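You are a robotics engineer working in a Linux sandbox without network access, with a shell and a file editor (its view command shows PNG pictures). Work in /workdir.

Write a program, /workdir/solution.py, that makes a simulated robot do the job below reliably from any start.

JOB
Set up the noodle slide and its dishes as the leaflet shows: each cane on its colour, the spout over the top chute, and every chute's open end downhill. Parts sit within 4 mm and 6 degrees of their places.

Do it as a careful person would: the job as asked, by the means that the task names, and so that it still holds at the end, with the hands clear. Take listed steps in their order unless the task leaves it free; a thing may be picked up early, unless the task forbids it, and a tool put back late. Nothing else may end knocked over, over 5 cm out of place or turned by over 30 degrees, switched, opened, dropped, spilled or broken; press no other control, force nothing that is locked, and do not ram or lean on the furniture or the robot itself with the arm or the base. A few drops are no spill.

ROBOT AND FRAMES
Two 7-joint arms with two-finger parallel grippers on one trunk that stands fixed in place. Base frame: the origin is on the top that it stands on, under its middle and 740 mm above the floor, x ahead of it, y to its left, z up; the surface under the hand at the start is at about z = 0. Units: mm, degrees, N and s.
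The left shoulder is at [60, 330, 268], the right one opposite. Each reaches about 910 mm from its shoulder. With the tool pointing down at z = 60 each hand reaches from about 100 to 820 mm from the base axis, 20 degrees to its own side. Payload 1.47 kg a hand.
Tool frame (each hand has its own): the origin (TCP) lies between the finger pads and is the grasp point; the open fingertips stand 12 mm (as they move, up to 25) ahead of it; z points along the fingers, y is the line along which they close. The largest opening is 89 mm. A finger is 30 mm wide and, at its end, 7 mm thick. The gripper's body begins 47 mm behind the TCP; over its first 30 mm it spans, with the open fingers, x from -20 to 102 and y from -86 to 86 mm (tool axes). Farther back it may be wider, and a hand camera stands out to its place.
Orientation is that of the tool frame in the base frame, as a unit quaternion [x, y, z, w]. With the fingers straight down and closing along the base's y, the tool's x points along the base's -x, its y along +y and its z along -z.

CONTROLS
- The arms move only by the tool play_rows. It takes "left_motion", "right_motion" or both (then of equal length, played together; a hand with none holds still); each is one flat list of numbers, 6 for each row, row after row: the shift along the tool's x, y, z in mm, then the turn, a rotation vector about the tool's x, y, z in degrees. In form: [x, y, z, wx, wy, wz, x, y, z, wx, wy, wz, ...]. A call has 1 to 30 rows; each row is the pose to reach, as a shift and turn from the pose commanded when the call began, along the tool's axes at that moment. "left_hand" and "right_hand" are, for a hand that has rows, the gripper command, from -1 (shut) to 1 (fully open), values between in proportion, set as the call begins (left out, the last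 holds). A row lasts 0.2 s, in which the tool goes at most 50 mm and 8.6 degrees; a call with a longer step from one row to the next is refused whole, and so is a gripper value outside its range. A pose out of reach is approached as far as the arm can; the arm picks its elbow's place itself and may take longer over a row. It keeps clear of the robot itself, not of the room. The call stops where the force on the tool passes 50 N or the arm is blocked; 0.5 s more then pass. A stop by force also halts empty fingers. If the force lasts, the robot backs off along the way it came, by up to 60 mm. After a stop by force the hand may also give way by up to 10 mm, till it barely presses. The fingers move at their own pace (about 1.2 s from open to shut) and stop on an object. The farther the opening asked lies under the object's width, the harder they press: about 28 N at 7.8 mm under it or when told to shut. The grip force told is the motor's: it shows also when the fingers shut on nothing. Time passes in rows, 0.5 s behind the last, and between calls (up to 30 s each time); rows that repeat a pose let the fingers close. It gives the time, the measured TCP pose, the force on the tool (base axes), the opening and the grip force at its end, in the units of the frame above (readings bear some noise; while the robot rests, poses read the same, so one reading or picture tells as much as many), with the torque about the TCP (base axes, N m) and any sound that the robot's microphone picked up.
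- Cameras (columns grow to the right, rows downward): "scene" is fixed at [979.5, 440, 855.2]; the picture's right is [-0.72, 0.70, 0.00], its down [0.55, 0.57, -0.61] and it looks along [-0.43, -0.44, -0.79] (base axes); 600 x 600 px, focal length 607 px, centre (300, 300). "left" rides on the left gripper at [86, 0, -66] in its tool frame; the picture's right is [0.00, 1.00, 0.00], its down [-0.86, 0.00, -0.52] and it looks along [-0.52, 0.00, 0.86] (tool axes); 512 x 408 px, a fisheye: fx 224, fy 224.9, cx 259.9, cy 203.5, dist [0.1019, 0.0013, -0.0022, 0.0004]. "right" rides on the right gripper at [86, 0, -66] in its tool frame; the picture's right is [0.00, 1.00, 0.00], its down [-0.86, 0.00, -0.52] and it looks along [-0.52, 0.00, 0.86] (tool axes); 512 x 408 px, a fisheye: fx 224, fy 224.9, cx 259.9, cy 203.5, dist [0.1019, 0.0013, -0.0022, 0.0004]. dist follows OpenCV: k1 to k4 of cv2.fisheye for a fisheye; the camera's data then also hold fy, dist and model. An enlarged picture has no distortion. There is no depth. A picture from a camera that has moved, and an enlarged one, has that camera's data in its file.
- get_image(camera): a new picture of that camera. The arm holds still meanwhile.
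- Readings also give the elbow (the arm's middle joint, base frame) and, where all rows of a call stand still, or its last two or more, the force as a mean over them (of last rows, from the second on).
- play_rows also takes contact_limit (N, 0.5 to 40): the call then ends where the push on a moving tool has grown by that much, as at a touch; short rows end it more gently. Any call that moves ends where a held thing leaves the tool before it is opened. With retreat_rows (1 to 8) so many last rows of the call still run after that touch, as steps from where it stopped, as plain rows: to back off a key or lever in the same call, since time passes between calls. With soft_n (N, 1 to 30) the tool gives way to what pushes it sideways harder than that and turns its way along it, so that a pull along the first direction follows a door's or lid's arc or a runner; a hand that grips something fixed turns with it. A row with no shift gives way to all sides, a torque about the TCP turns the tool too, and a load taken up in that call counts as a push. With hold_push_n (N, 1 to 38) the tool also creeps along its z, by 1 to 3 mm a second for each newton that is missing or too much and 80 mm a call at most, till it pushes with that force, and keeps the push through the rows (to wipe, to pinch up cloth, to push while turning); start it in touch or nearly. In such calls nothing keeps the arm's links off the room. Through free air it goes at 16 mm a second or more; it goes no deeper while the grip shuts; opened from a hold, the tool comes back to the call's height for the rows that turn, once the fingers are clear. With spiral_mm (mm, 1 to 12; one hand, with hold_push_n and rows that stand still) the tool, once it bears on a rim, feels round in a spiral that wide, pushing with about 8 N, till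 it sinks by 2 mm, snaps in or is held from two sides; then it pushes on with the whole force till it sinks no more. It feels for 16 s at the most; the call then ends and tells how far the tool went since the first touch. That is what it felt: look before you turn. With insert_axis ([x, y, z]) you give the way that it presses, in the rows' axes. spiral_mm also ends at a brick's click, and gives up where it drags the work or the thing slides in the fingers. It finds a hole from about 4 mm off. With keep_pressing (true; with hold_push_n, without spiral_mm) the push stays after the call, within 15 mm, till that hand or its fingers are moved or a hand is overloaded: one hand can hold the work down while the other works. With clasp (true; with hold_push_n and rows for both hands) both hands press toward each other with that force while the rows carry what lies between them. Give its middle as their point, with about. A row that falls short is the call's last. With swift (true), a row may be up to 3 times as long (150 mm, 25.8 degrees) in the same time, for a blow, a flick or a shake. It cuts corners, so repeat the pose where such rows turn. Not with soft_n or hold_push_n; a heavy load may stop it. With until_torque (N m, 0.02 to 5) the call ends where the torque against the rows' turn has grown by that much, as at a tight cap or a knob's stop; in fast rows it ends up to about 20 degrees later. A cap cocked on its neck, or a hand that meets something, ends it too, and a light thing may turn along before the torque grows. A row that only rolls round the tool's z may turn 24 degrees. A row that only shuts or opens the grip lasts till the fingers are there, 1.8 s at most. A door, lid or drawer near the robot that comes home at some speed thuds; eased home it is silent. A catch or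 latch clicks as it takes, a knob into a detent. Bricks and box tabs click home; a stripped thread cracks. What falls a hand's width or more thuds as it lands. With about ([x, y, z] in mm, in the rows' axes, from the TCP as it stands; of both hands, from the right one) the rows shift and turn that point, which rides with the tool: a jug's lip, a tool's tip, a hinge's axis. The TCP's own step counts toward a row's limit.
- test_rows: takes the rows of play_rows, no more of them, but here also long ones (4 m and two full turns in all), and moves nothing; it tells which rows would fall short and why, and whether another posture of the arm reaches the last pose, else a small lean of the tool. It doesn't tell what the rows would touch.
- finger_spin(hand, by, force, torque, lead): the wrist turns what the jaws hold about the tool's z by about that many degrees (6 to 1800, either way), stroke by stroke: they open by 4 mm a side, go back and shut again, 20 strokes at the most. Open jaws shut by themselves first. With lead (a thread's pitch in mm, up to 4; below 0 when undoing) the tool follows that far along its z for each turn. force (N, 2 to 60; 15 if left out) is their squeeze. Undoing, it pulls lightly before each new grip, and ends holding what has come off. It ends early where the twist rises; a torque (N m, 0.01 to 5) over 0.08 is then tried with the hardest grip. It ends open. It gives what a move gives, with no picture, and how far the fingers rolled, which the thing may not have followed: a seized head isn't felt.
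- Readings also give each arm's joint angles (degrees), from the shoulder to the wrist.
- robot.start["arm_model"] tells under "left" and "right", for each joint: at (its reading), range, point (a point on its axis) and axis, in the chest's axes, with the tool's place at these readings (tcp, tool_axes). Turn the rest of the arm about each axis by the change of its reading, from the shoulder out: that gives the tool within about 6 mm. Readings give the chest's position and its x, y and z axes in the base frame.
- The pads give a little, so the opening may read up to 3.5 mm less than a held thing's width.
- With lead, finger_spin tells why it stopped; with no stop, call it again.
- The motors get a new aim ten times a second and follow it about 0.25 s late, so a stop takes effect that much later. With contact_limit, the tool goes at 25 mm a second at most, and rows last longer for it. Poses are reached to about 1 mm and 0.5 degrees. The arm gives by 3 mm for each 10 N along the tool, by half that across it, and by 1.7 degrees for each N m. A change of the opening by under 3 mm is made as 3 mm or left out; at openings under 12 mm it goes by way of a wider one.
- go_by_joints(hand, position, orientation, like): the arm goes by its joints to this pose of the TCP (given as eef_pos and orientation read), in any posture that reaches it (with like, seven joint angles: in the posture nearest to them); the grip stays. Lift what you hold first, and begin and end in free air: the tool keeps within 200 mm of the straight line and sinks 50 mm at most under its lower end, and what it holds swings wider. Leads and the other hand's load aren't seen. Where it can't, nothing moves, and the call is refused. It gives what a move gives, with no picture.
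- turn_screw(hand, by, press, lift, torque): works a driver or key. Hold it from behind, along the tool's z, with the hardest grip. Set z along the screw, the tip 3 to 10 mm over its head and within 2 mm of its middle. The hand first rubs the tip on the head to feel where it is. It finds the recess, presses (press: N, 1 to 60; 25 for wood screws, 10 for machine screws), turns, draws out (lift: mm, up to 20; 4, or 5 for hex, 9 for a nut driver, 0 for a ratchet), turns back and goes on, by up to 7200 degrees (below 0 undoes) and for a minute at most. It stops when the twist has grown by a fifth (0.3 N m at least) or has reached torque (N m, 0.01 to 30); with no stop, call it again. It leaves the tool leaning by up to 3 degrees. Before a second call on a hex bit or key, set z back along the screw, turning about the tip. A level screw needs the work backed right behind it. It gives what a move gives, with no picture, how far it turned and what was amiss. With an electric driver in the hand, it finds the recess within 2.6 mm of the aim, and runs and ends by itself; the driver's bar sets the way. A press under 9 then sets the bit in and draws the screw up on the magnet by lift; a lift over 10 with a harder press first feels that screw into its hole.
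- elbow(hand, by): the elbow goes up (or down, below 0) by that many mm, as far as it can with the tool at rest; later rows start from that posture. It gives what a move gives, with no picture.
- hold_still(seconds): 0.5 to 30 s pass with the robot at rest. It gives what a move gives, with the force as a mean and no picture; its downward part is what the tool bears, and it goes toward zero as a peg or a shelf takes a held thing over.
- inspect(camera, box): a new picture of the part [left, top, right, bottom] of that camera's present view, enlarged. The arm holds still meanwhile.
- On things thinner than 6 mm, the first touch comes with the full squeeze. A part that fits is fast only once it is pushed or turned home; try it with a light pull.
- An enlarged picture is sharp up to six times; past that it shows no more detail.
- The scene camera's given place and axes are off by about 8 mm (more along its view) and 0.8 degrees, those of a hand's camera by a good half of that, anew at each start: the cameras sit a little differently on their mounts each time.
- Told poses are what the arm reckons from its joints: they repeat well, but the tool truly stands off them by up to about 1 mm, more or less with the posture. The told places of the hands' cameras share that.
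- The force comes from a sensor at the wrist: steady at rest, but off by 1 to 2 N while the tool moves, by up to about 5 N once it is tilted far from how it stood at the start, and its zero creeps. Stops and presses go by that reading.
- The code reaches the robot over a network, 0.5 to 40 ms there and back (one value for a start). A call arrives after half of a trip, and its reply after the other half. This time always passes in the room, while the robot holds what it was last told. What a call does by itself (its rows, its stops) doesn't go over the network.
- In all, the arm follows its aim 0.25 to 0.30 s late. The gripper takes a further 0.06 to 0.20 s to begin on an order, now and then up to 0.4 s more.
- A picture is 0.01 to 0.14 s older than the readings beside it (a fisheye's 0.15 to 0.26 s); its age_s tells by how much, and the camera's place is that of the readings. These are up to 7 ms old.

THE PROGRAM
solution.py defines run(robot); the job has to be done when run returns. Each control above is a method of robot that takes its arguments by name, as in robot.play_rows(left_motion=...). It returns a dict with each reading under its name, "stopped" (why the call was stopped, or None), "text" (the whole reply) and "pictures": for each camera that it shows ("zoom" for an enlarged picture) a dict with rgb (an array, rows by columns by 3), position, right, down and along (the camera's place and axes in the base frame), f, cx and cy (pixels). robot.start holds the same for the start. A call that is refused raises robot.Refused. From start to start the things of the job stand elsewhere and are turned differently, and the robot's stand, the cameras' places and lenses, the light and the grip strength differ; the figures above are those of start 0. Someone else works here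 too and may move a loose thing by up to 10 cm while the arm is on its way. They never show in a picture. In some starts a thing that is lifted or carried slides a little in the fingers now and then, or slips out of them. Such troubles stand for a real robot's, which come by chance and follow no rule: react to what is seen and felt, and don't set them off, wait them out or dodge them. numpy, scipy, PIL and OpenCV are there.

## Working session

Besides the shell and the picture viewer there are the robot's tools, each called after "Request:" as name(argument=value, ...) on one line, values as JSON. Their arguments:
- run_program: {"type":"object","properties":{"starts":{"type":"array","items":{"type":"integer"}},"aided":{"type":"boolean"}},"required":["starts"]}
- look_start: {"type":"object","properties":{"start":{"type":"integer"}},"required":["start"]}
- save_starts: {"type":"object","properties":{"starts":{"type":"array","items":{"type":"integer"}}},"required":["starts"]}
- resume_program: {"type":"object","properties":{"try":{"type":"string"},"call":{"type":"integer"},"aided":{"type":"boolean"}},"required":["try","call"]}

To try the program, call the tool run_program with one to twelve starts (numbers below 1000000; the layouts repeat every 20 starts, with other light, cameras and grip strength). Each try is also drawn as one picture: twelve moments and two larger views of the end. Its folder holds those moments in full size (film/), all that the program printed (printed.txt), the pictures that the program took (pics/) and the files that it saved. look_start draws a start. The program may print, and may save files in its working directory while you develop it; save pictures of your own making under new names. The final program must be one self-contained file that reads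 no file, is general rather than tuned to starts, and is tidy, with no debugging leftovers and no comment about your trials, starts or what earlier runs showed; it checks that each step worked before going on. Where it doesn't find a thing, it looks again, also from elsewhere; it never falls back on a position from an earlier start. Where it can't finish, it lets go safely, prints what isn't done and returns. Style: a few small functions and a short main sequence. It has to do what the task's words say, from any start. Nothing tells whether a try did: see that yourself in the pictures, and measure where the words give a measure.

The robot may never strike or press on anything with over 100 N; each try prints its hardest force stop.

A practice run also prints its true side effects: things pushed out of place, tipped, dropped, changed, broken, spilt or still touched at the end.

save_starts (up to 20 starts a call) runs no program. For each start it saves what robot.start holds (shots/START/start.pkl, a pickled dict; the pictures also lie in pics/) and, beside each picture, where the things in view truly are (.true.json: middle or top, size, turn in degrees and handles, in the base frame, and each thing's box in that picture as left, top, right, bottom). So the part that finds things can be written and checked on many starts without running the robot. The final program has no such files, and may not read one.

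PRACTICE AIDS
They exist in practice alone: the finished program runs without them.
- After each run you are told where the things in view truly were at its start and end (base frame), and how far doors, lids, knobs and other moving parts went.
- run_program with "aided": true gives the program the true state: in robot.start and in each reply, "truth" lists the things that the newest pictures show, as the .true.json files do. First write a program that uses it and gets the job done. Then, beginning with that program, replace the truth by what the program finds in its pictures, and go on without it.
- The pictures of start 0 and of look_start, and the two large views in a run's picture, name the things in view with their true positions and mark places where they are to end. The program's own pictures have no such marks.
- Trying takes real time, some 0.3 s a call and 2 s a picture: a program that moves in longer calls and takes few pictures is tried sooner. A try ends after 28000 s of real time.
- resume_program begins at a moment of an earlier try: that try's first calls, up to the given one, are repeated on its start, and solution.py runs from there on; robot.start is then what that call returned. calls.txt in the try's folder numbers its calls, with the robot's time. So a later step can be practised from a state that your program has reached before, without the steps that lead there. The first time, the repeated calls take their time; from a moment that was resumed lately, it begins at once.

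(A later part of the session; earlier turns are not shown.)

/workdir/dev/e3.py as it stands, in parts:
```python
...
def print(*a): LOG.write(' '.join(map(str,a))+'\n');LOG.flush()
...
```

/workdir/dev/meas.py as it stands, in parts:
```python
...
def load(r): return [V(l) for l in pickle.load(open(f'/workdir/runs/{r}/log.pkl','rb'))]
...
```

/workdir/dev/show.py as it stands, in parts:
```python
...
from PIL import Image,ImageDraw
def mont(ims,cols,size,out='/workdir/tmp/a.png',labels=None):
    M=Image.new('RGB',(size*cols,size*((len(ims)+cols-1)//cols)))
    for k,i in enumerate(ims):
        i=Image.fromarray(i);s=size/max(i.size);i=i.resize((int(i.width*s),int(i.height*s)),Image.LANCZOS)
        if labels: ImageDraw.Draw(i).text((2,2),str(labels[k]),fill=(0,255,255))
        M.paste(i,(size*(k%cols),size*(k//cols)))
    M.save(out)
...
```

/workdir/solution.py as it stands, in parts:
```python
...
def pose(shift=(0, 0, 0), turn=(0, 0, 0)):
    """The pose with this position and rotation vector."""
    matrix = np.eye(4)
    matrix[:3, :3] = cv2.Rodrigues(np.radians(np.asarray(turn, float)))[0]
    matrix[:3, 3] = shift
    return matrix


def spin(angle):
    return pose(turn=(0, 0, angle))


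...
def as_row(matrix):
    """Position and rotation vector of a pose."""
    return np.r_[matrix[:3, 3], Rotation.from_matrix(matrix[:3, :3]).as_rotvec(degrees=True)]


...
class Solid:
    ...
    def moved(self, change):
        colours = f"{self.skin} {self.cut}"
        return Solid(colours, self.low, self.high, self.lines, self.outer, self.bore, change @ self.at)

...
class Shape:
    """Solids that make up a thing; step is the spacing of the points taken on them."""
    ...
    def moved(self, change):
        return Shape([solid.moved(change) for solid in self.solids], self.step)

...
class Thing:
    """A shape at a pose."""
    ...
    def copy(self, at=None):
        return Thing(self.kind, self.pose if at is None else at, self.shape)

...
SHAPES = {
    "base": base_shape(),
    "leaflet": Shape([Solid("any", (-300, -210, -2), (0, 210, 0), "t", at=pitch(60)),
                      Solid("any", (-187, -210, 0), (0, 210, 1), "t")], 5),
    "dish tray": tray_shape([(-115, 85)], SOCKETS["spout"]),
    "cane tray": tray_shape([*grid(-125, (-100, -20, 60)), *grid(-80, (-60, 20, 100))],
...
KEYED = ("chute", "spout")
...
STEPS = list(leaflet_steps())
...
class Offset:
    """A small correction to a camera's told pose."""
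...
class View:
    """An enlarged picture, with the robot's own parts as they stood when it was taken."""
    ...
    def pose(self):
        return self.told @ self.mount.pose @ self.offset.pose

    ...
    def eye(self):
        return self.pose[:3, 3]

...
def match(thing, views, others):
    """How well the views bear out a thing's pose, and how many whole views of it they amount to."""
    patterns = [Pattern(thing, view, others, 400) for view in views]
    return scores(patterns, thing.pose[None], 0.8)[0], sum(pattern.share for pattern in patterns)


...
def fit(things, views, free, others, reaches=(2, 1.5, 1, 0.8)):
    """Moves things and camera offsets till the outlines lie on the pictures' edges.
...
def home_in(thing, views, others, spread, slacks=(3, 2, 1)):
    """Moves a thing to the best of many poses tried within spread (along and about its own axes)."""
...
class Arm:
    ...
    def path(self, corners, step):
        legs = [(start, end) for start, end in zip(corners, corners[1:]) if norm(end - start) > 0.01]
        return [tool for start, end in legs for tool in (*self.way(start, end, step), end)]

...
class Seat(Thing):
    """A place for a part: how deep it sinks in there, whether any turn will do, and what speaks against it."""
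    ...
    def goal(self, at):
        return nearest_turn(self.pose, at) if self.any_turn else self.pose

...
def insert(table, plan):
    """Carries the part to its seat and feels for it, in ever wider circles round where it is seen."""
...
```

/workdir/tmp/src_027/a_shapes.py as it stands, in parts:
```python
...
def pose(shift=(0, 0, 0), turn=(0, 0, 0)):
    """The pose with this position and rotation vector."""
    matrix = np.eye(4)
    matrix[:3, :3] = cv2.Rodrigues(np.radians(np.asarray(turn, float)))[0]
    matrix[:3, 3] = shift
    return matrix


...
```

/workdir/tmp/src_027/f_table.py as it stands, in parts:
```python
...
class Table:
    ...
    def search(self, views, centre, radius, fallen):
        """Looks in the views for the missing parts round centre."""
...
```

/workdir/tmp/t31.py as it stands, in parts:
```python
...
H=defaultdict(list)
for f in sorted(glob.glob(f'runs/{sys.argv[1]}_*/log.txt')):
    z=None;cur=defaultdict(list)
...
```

View /workdir/runs/027_start95/film.png

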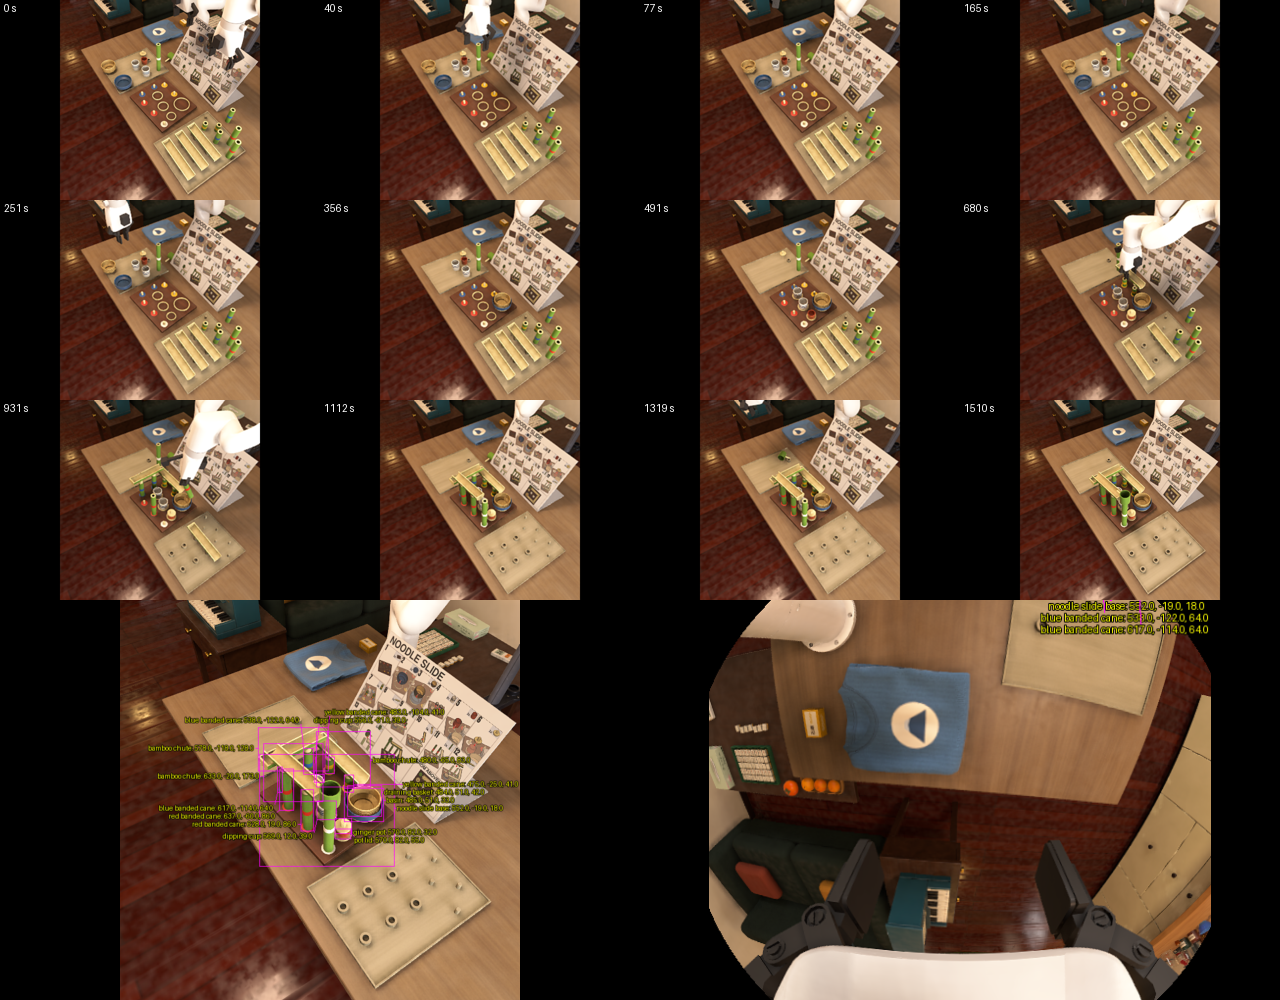

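```bash
cd /workdir; ls runs/027_start95/pics | wc -l; cat runs/027_start95/pics/896_zoom.json; tail -22 runs/027_start95/calls.txt | cut -c1-160
cat > dev/fin2.py <<'E'
import sys,json,numpy as np,cv2,glob,re
ims=[]
for d in sorted(glob.glob(f'runs/{sys.argv[1]}_*')):
    fs=sorted(glob.glob(d+'/pics/*_zoom.json'),key=lambda f:int(re.search(r'(\d+)_zoom',f)[1]))
    scene=[f for f in fs if json.load(open(f))['position'][2]>700]
    f=scene[-1] if len(sys.argv)<3 else fs[-int(sys.argv[2])]
    im=cv2.imread(f[:-4]+'png');s=500/max(im.shape[:2]);im=cv2.resize(im,None,fx=s,fy=s,interpolation=cv2.INTER_AREA)
    c=np.zeros((500,500,3),np.uint8);c[:im.shape[0],:im.shape[1]]=im[:500,:500]
    cv2.putText(c,d[5:],(5,20),0,.7,(0,0,255),2);ims.append(c)
while len(ims)%4: ims.append(0*ims[0])
cv2.imwrite('tmp/a.png',np.vstack([np.hstack(ims[i:i+4]) for i in range(0,len(ims),4)]))
E
python3 dev/fin2.py 027 1; cp tmp/a.png tmp/b.png; python3 dev/fin2.py 027
```

```text
536
{"position": [897.2, 484.8, 836.4], "right": [-0.8341, 0.5516, 0.0], "down": [0.4388, 0.6634, -0.6061], "along": [-0.3343, -0.5055, -0.7954], "f": 1291.2, "cx": 280.6, "cy": 351.8, "age_s": 0.035}833 1450.6 s inspect
834 1456.7 s go_by_joints
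835 1458.8 s go_by_joints
836 1460.7 s go_by_joints
837 1462.7 s go_by_joints
838 1464.4 s go_by_joints
839 1464.5 s inspect
840 1465.0 s inspect
841 1467.6 s go_by_joints
842 1469.0 s go_by_joints
843 1471.1 s play_rows
844 1471.1 s inspect
845 1472.3 s go_by_joints
846 1473.8 s go_by_joints
847 1474.9 s go_by_joints
848 1475.0 s inspect
849 1477.4 s go_by_joints
850 1479.2 s go_by_joints
851 1479.2 s inspect
852 1505.8 s go_by_joints
853 1507.9 s go_by_joints
854 1509.8 s go_by_jointsTraceback (most recent call last):
  File "/workdir/dev/fin2.py", line 6, in <module>
    f=scene[-1] if len(sys.argv)<3 else fs[-int(sys.argv[2])]
      ~~~~~^^^^
IndexError: list index out of range
```

View /workdir/tmp/a.png

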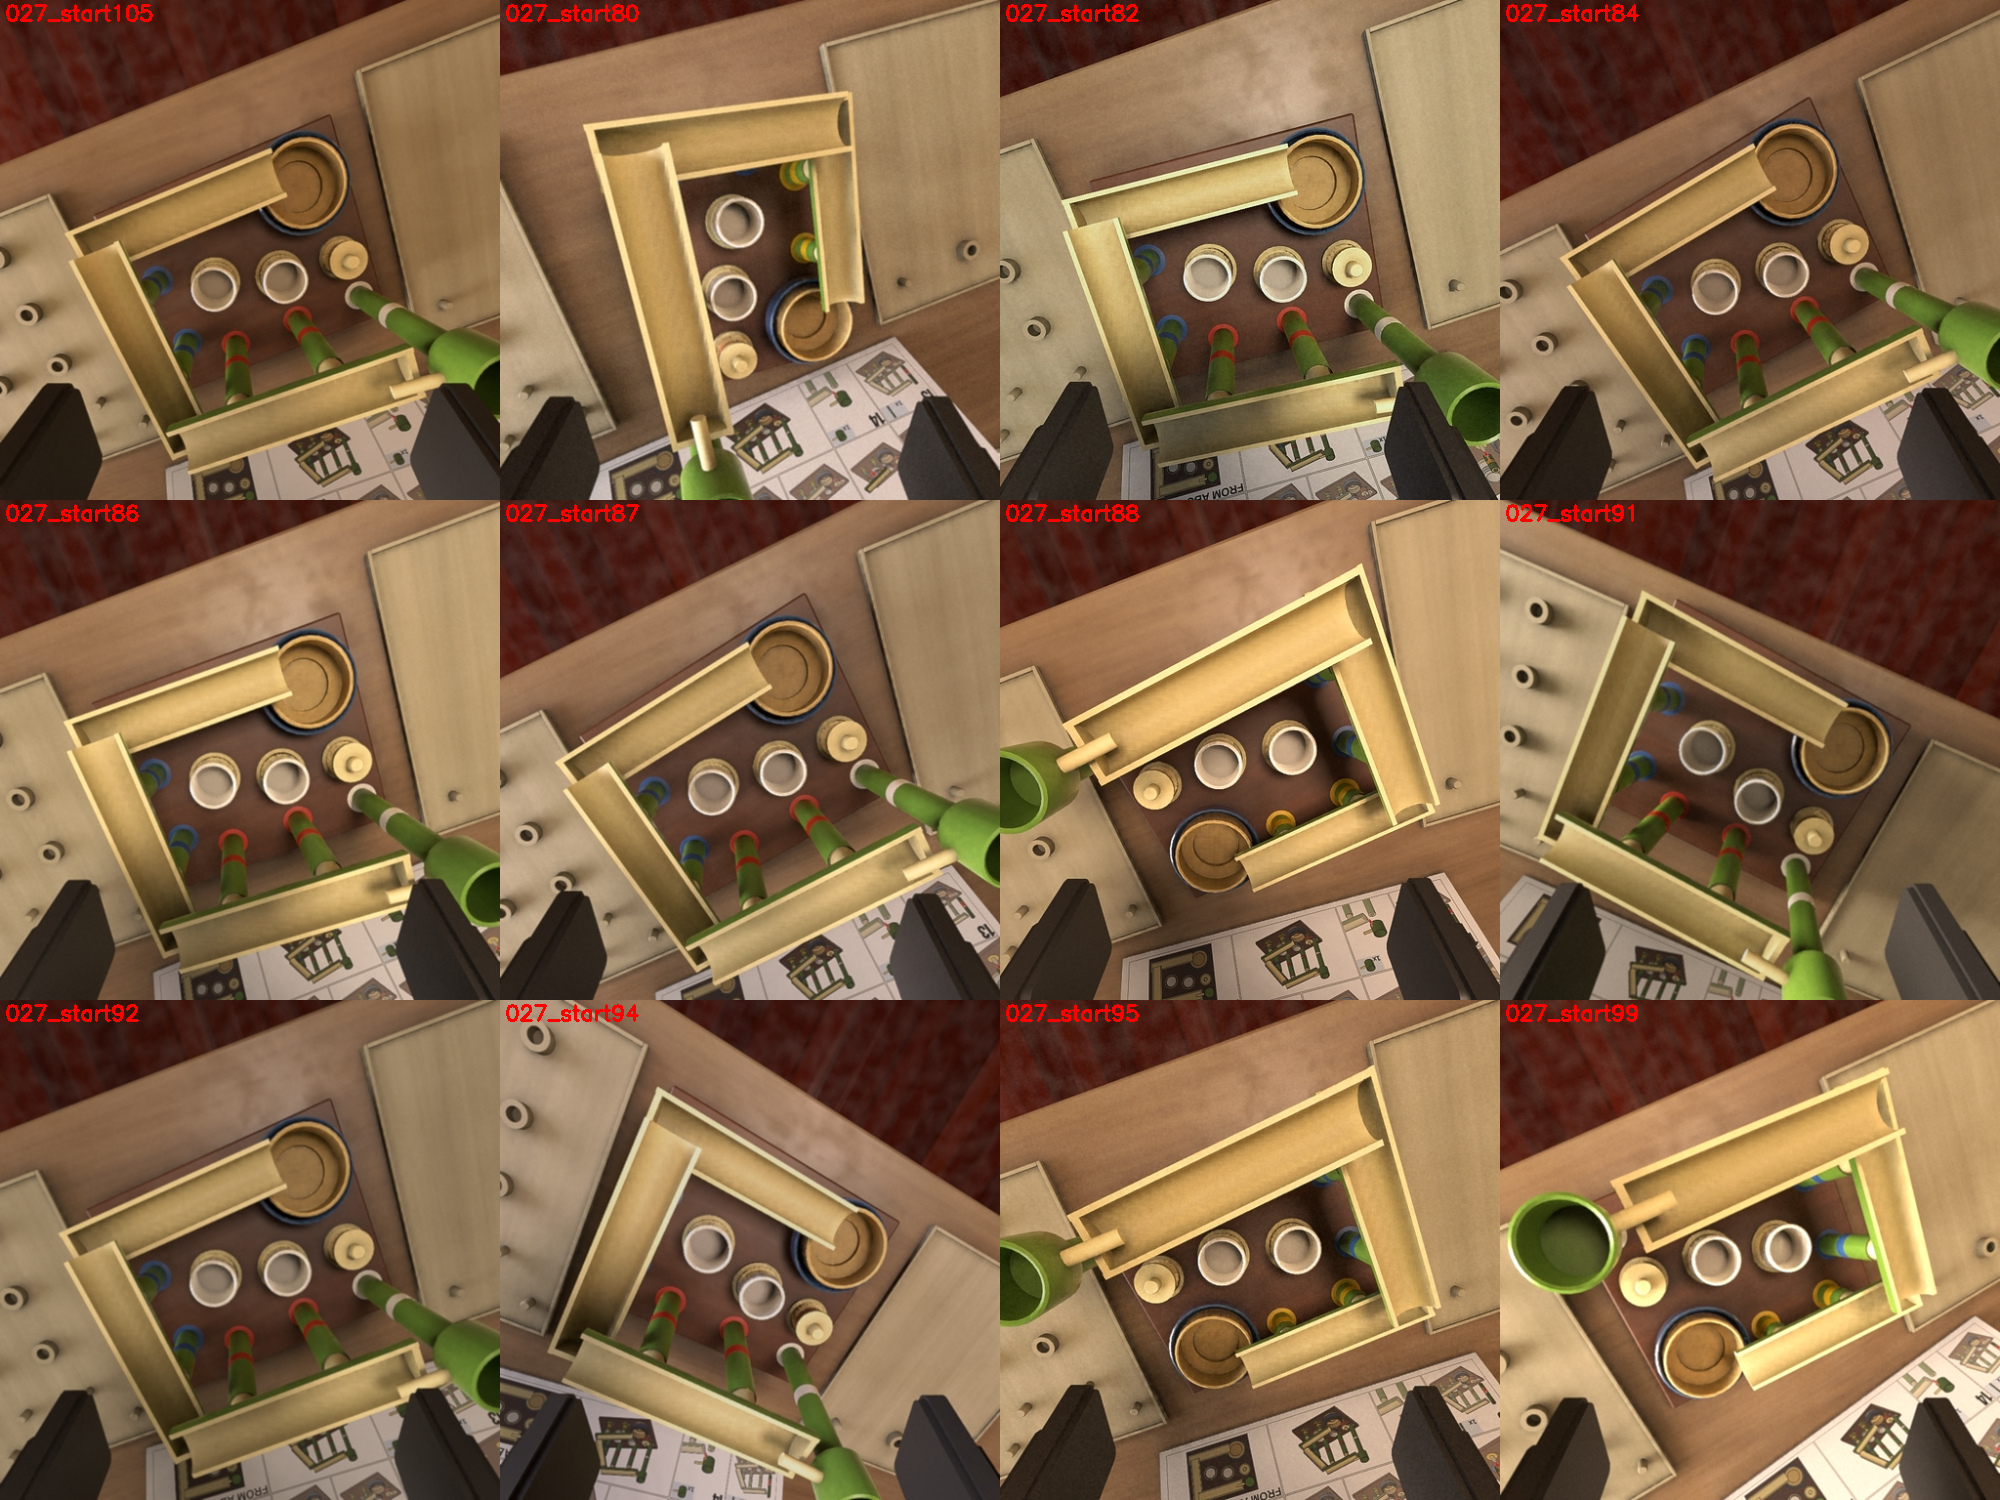

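View /workdir/tmp/b.png

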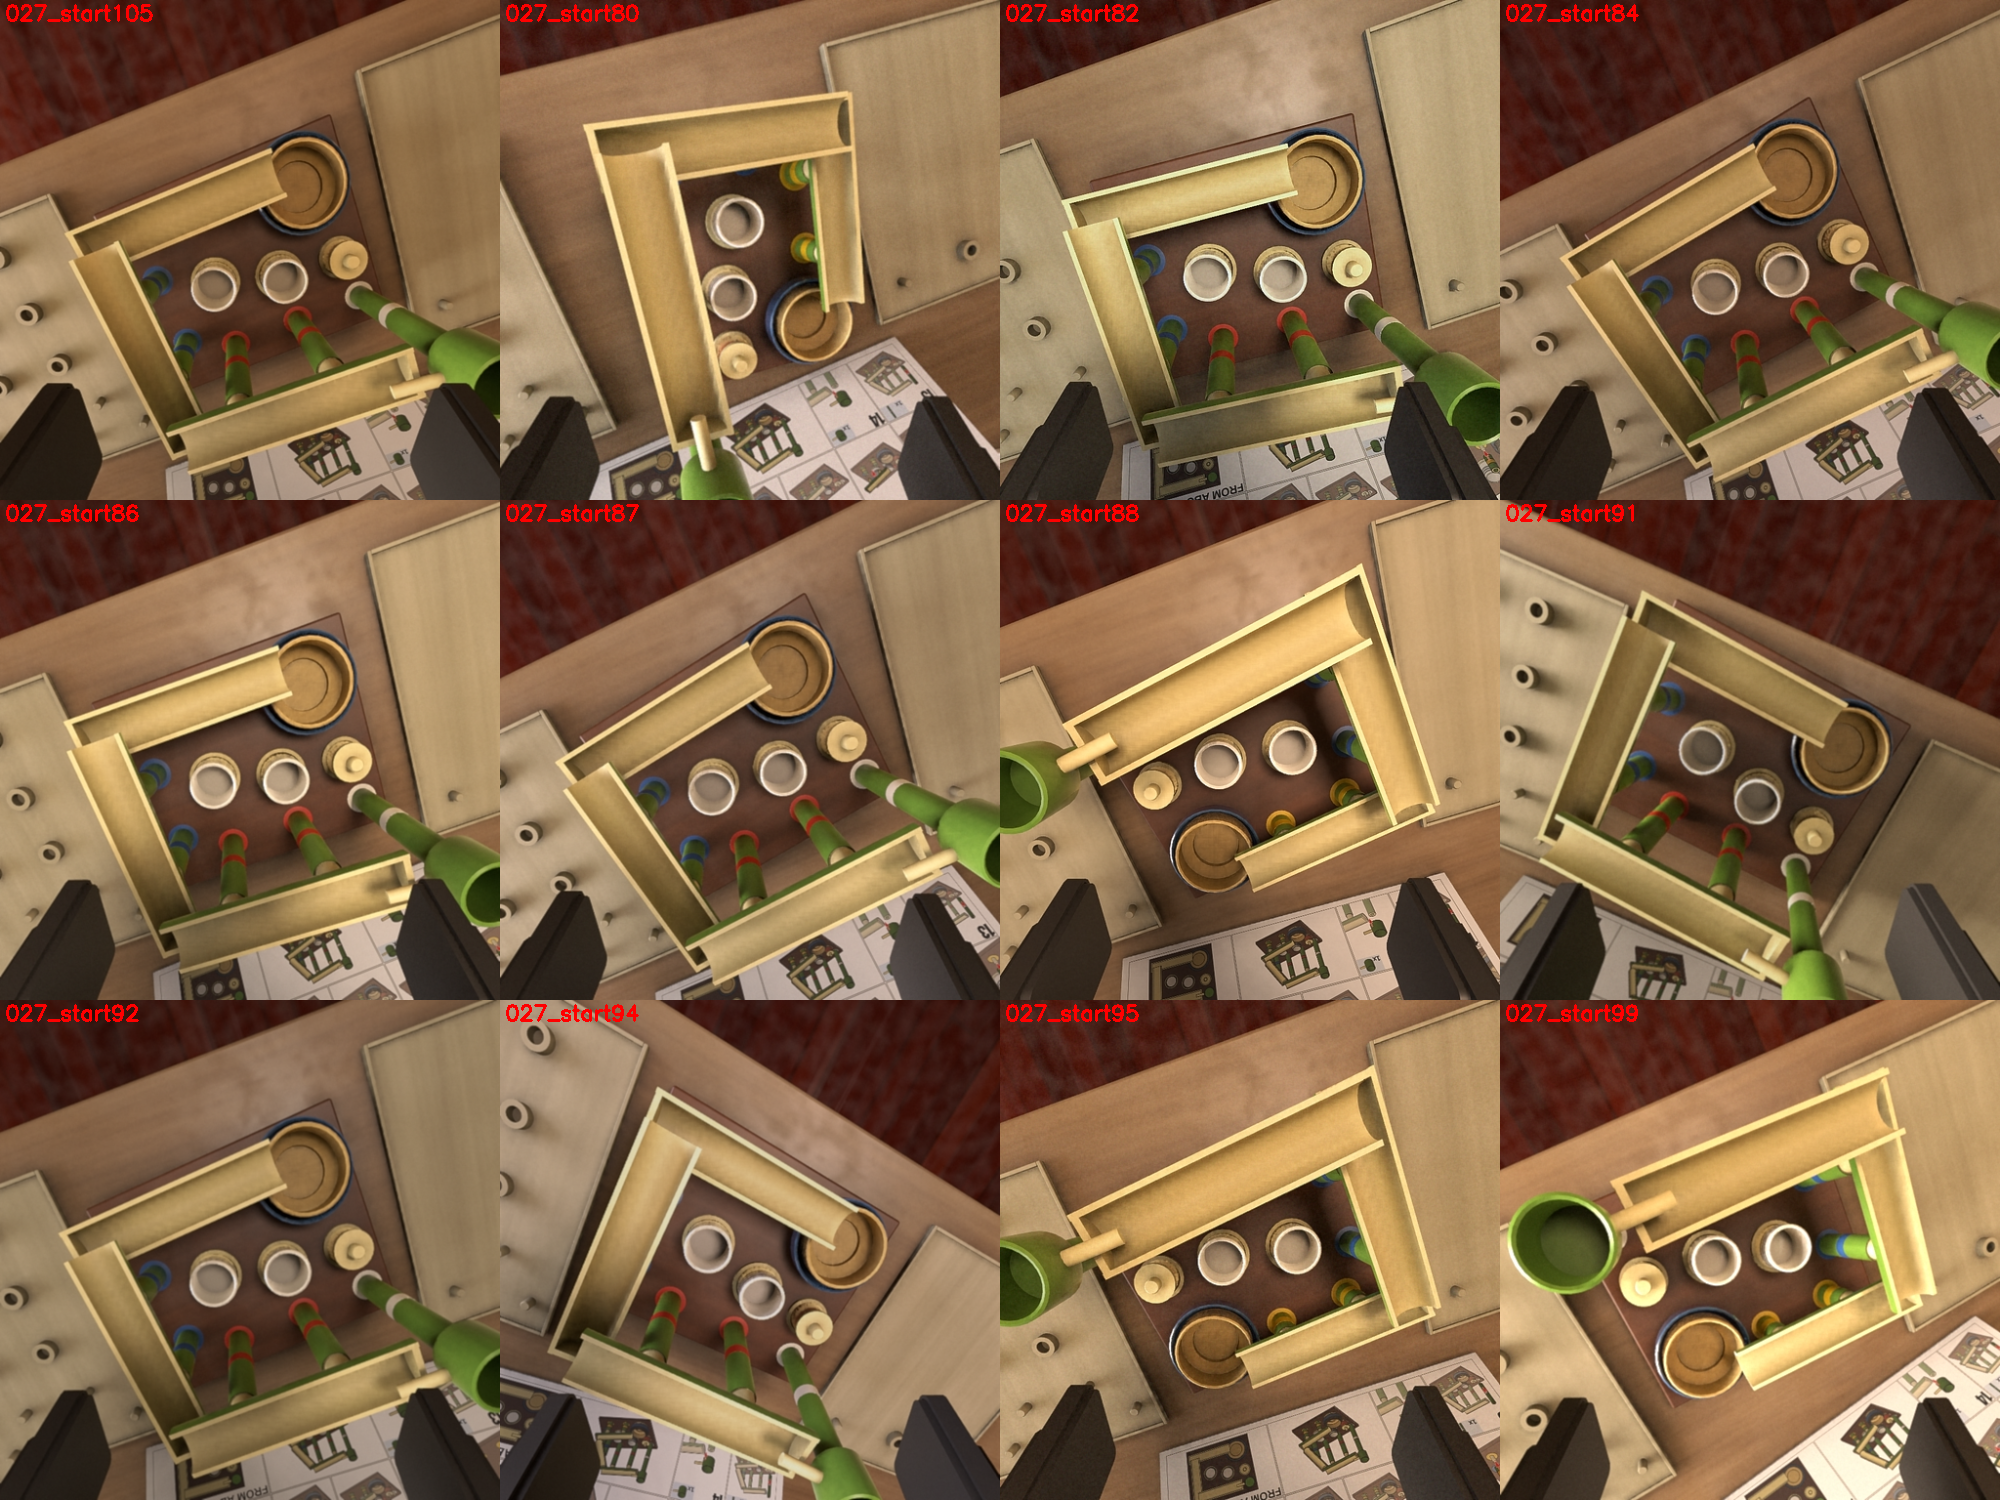

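```bash
cd /workdir; cat py; cat > dev/meas.py <<'E'
# independent end measurement from the last four pictures of a final-build try
import sys,json,re,glob,pickle,numpy as np,cv2
sys.path.insert(0,'/workdir')
from solution import *
np.set_printoptions(precision=1,suppress=True,linewidth=250)
B=json.loads(sys.argv[2])
class Cam:
    def __init__(s): s.mount=Offset();s.cream=np.float32([0.35,-0.1])
ims=[]
for st,(x,y,yaw) in B.items():
    d=f'runs/{sys.argv[1]}_start{st}'
    fs=sorted(glob.glob(d+'/pics/*_zoom.json'),key=lambda f:int(re.search(r'(\d+)_zoom',f)[1]))[-4:]
    views=[]
    at=pose((x,y,0))@spin(yaw)
    whole=Thing('base',at,Shape([s.moved(t) for k,t in [('base',np.eye(4))]+[(s.kind,s.seat) for s in STEPS[:-2]] for s in SHAPES[k].solids],3.5))
    for f in fs:
        p=json.load(open(f));p['rgb']=cv2.imread(f[:-4]+'png')[:,:,::-1].copy()
        v=View(p,Cam(),[]);w=whole.copy()
        home_in(w,[v],[],(10,10,10,1,1,1),(8,5,3,2,1));fit([w],[v],{w:(9,9,9,2,2,2)},[])
        v.mount.pose=inv(v.told)@at@inv(w.pose)@v.told
        views.append(v)
    T=[Thing('base',at)]+[Seat(s.kind,at@s.seat,s.depth,s.kind not in KEYED) for s in STEPS]
    S=[t.copy() for t in T]
    fit(S[:-2],views,{v.offset:(3,3,3,.5,.5,.5) for v in views},S,(3,2,1.5,1,.8))
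    out=[]
    for i in(-2,-1):
        fit([S[i]],views,{S[i]:(4,4,4,4,4,15 if i==-1 else 0)},S,(4,3,2,1.5,1,.8))
        out+= [S[i].kind,'%.1f mm'%norm(S[i].middle-T[i].middle),as_row(inv(T[i].goal(S[i].pose))@S[i].pose)[3:],'score %.2f'%match(S[i],views,S)[0]]
    print(st,*out,'| whole',' '.join('%.2f'%match(whole,[v],[])[0] for v in views))
E
./py dev/meas.py 027 '{"80":[533,-40,-7],"82":[538,-10,86],"84":[593,-64,95],"86":[558,-15,90],"87":[578,-67,96],"88":[549,-22,-83],"95":[552,-19,-84],"105":[569,-20,91],"99":[582,-124,-92],"91":[614,-20,86],"92":[558,-19,94],"94":[586,-13,89]}'
```

```text
#!/bin/bash
rm -f /workdir/tmp/a.png
PYTHONPATH=$PYTHONPATH:/workdir/dev OMP_NUM_THREADS=1 OPENBLAS_NUM_THREADS=1 exec python3 "$@"
80 white cane 0.5 mm [-0.1 -0.1  0. ] score 0.79 spout 0.5 mm [ 0.1 -0.4  0.5] score 0.68 | whole 0.71 0.73 0.70 0.82
82 white cane 0.7 mm [-0.1 -0.1  0. ] score 0.81 spout 0.5 mm [-0.1 -0.4 -1.6] score 0.68 | whole 0.80 0.67 0.69 0.71
84 white cane 0.5 mm [-0.   0.1  0. ] score 0.82 spout 0.7 mm [ 0.3 -0.7 -0.7] score 0.77 | whole 0.79 0.81 0.77 0.78
86 white cane 0.7 mm [-0.1  0.   0. ] score 0.79 spout 0.4 mm [ 0.2 -0.4 -0.4] score 0.75 | whole 0.79 0.74 0.74 0.75
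87 white cane 1.0 mm [ 0.1  0.  -0. ] score 0.77 spout 0.5 mm [ 0.2 -0.2 -1. ] score 0.74 | whole 0.76 0.78 0.77 0.76
88 white cane 0.9 mm [ 0.3  0.2 -0. ] score 0.83 spout 0.3 mm [ 0.3 -0.  -0.5] score 0.49 | whole 0.59 0.73 0.78 0.79
95 white cane 0.6 mm [-0.   0.1 -0. ] score 0.83 spout 0.6 mm [-0.2 -0.1 -2.7] score 0.61 | whole 0.73 0.70 0.75 0.80
105 white cane 1.0 mm [-0.1  0.   0. ] score 0.76 spout 0.9 mm [ 0.5 -0.2 -0.5] score 0.63 | whole 0.75 0.73 0.75 0.74
99 white cane 0.8 mm [-0.   0.2  0. ] score 0.83 spout 0.5 mm [-0.2 -0.2  0.3] score 0.73 | whole 0.63 0.67 0.75 0.73
91 white cane 1.0 mm [-0.1  0.1 -0. ] score 0.80 spout 0.4 mm [-0.2 -0.2 -0.3] score 0.65 | whole 0.68 0.68 0.66 0.72
92 white cane 1.0 mm [0.  0.2 0. ] score 0.78 spout 0.7 mm [-0.2  0.2  2.3] score 0.65 | whole 0.75 0.75 0.72 0.74
94 white cane 0.9 mm [-0.   0.3  0. ] score 0.81 spout 0.4 mm [ 0.6 -0.8 -1.1] score 0.75 | whole 0.74 0.75 0.73 0.77
```

```bash
cd /workdir; cat > dev/sheet.py <<'E'
import sys,json,numpy as np,cv2,glob,re
d='runs/'+sys.argv[1];a,b=int(sys.argv[2]),int(sys.argv[3]);n=int(sys.argv[4]) if len(sys.argv)>4 else 200
fs=sorted((int(re.search(r'(\d+)_zoom',f)[1]),f) for f in glob.glob(d+'/pics/*_zoom.png'));ims=[]
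for k,f in fs:
    if a<=k<=b:
        im=cv2.imread(f);s=n/max(im.shape[:2]);im=cv2.resize(im,None,fx=s,fy=s,interpolation=cv2.INTER_AREA)
        c=np.zeros((n,n,3),np.uint8);c[:im.shape[0],:im.shape[1]]=im[:n,:n];cv2.putText(c,str(k),(3,15),0,.5,(0,0,255),2);ims.append(c)
w=1800//n
while len(ims)%w: ims.append(0*ims[0])
cv2.imwrite('tmp/c.png',np.vstack([np.hstack(ims[i:i+w]) for i in range(0,len(ims),w)]));print(fs[-1][0],len(ims))
E
python3 dev/sheet.py 027_start105 680 900
```

```text
899 72
```

View /workdir/tmp/c.png

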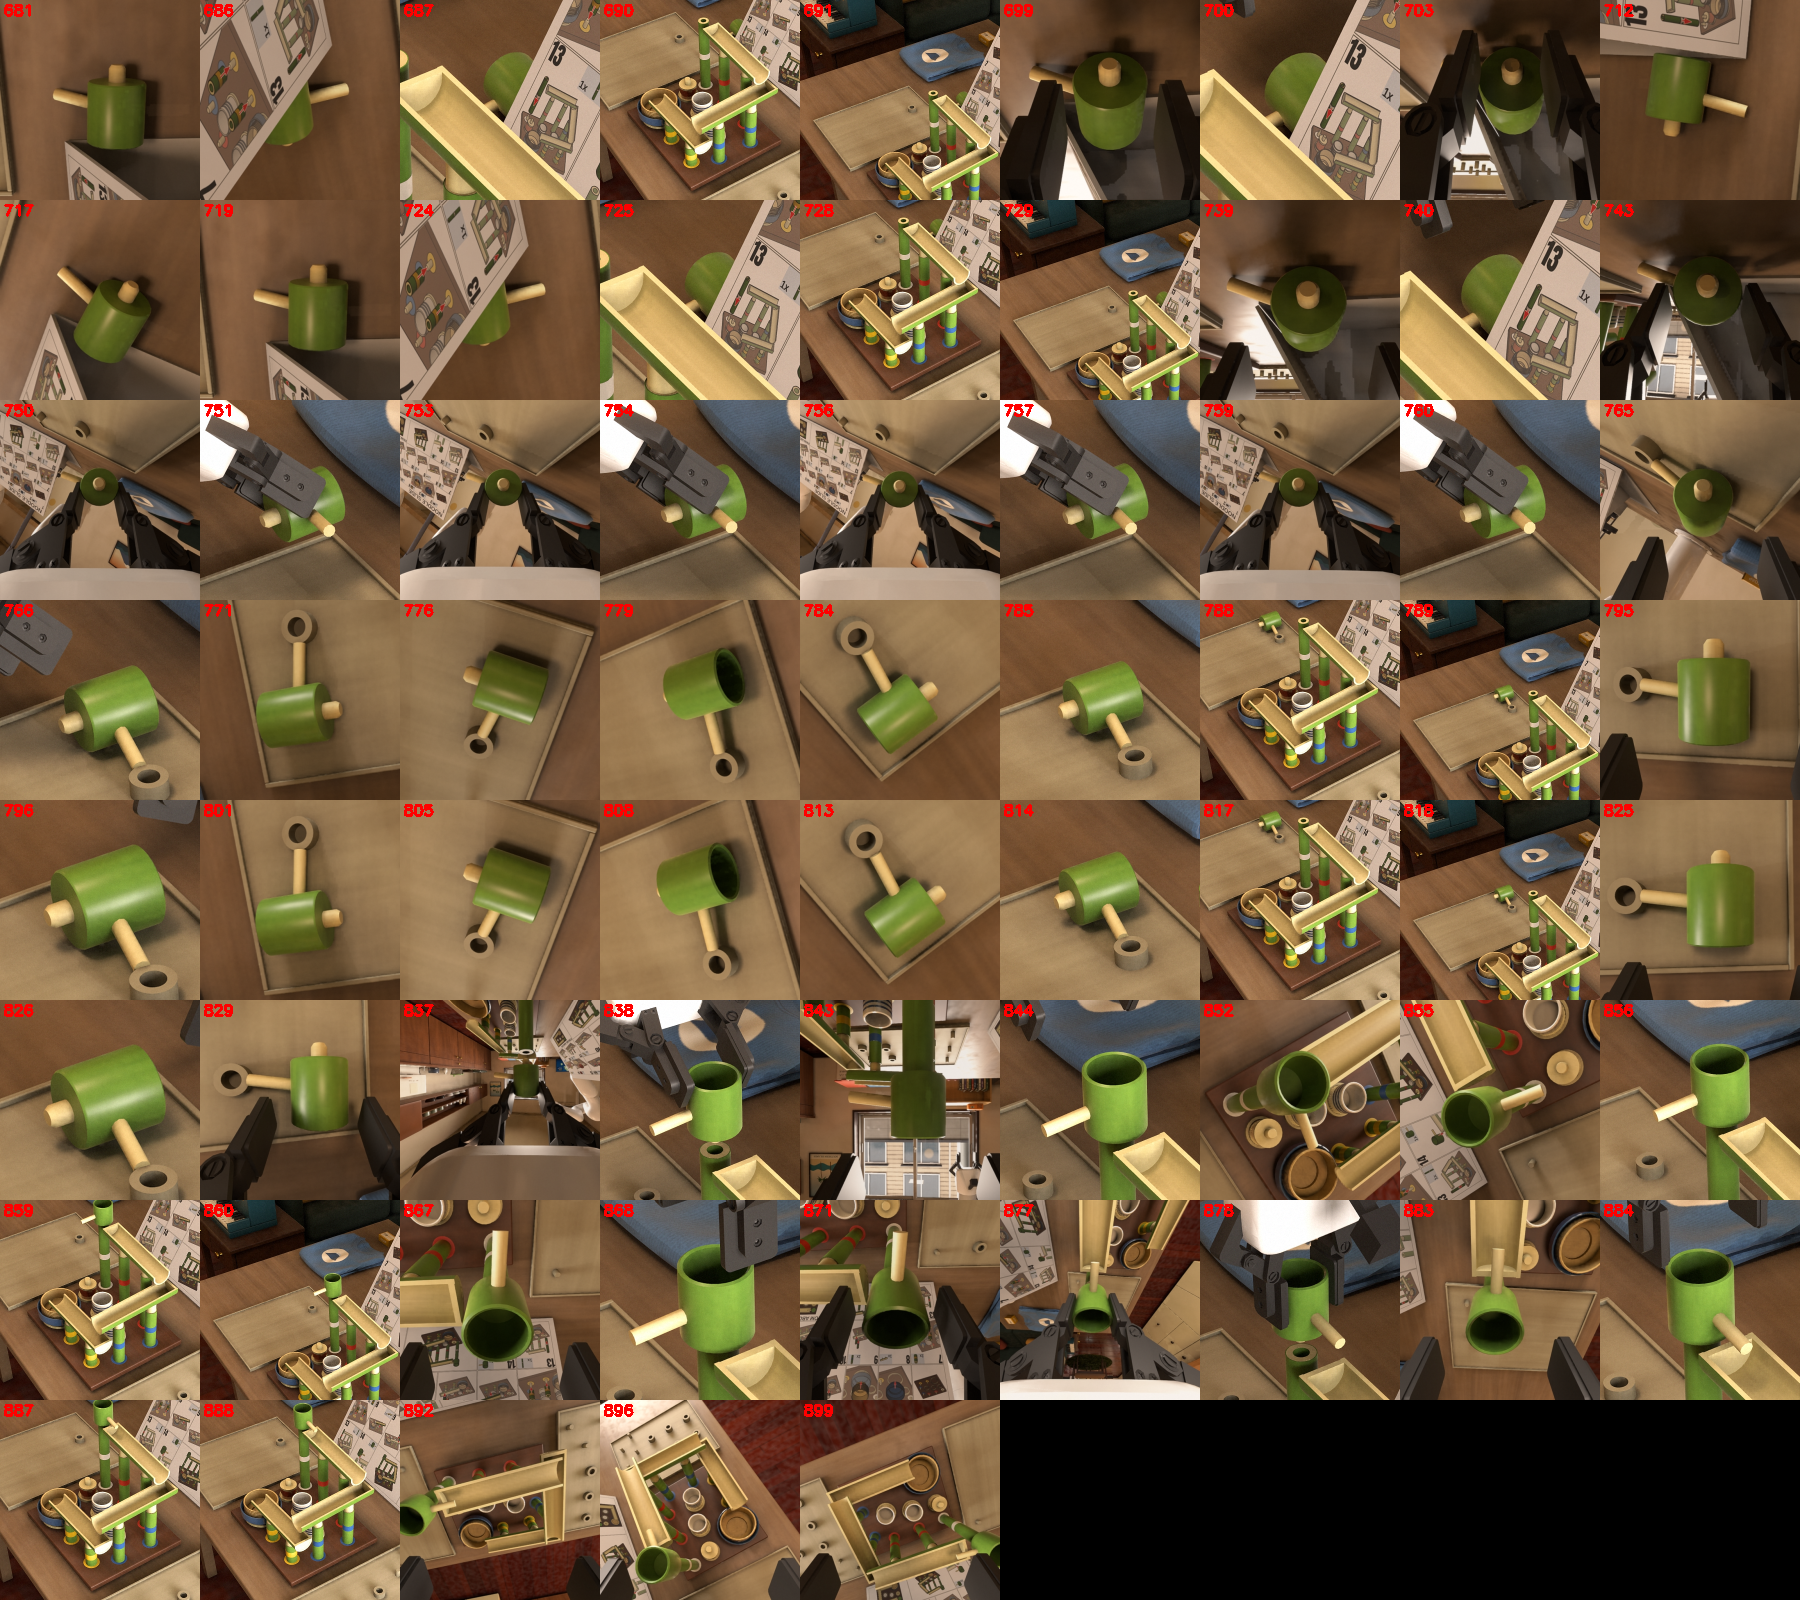

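```bash
cd /workdir; python3 dev/sheet.py 027_start105 610 680; cp tmp/c.png tmp/b.png;  python3 dev/sheet.py 027_start95 660 900; python3 - <<'E'
import cv2,numpy as np,glob
ims=[]
for s in (105,95,84,88,94):
    fs=sorted(glob.glob(f'runs/027_start{s}/film/*'))
    ims.append(np.vstack([cv2.imread(fs[0])[:,120:520],cv2.imread(fs[-1])[:,120:520]]))
cv2.imwrite('tmp/a.png',np.hstack(ims))
E
```

```text
899 18
907 72
```

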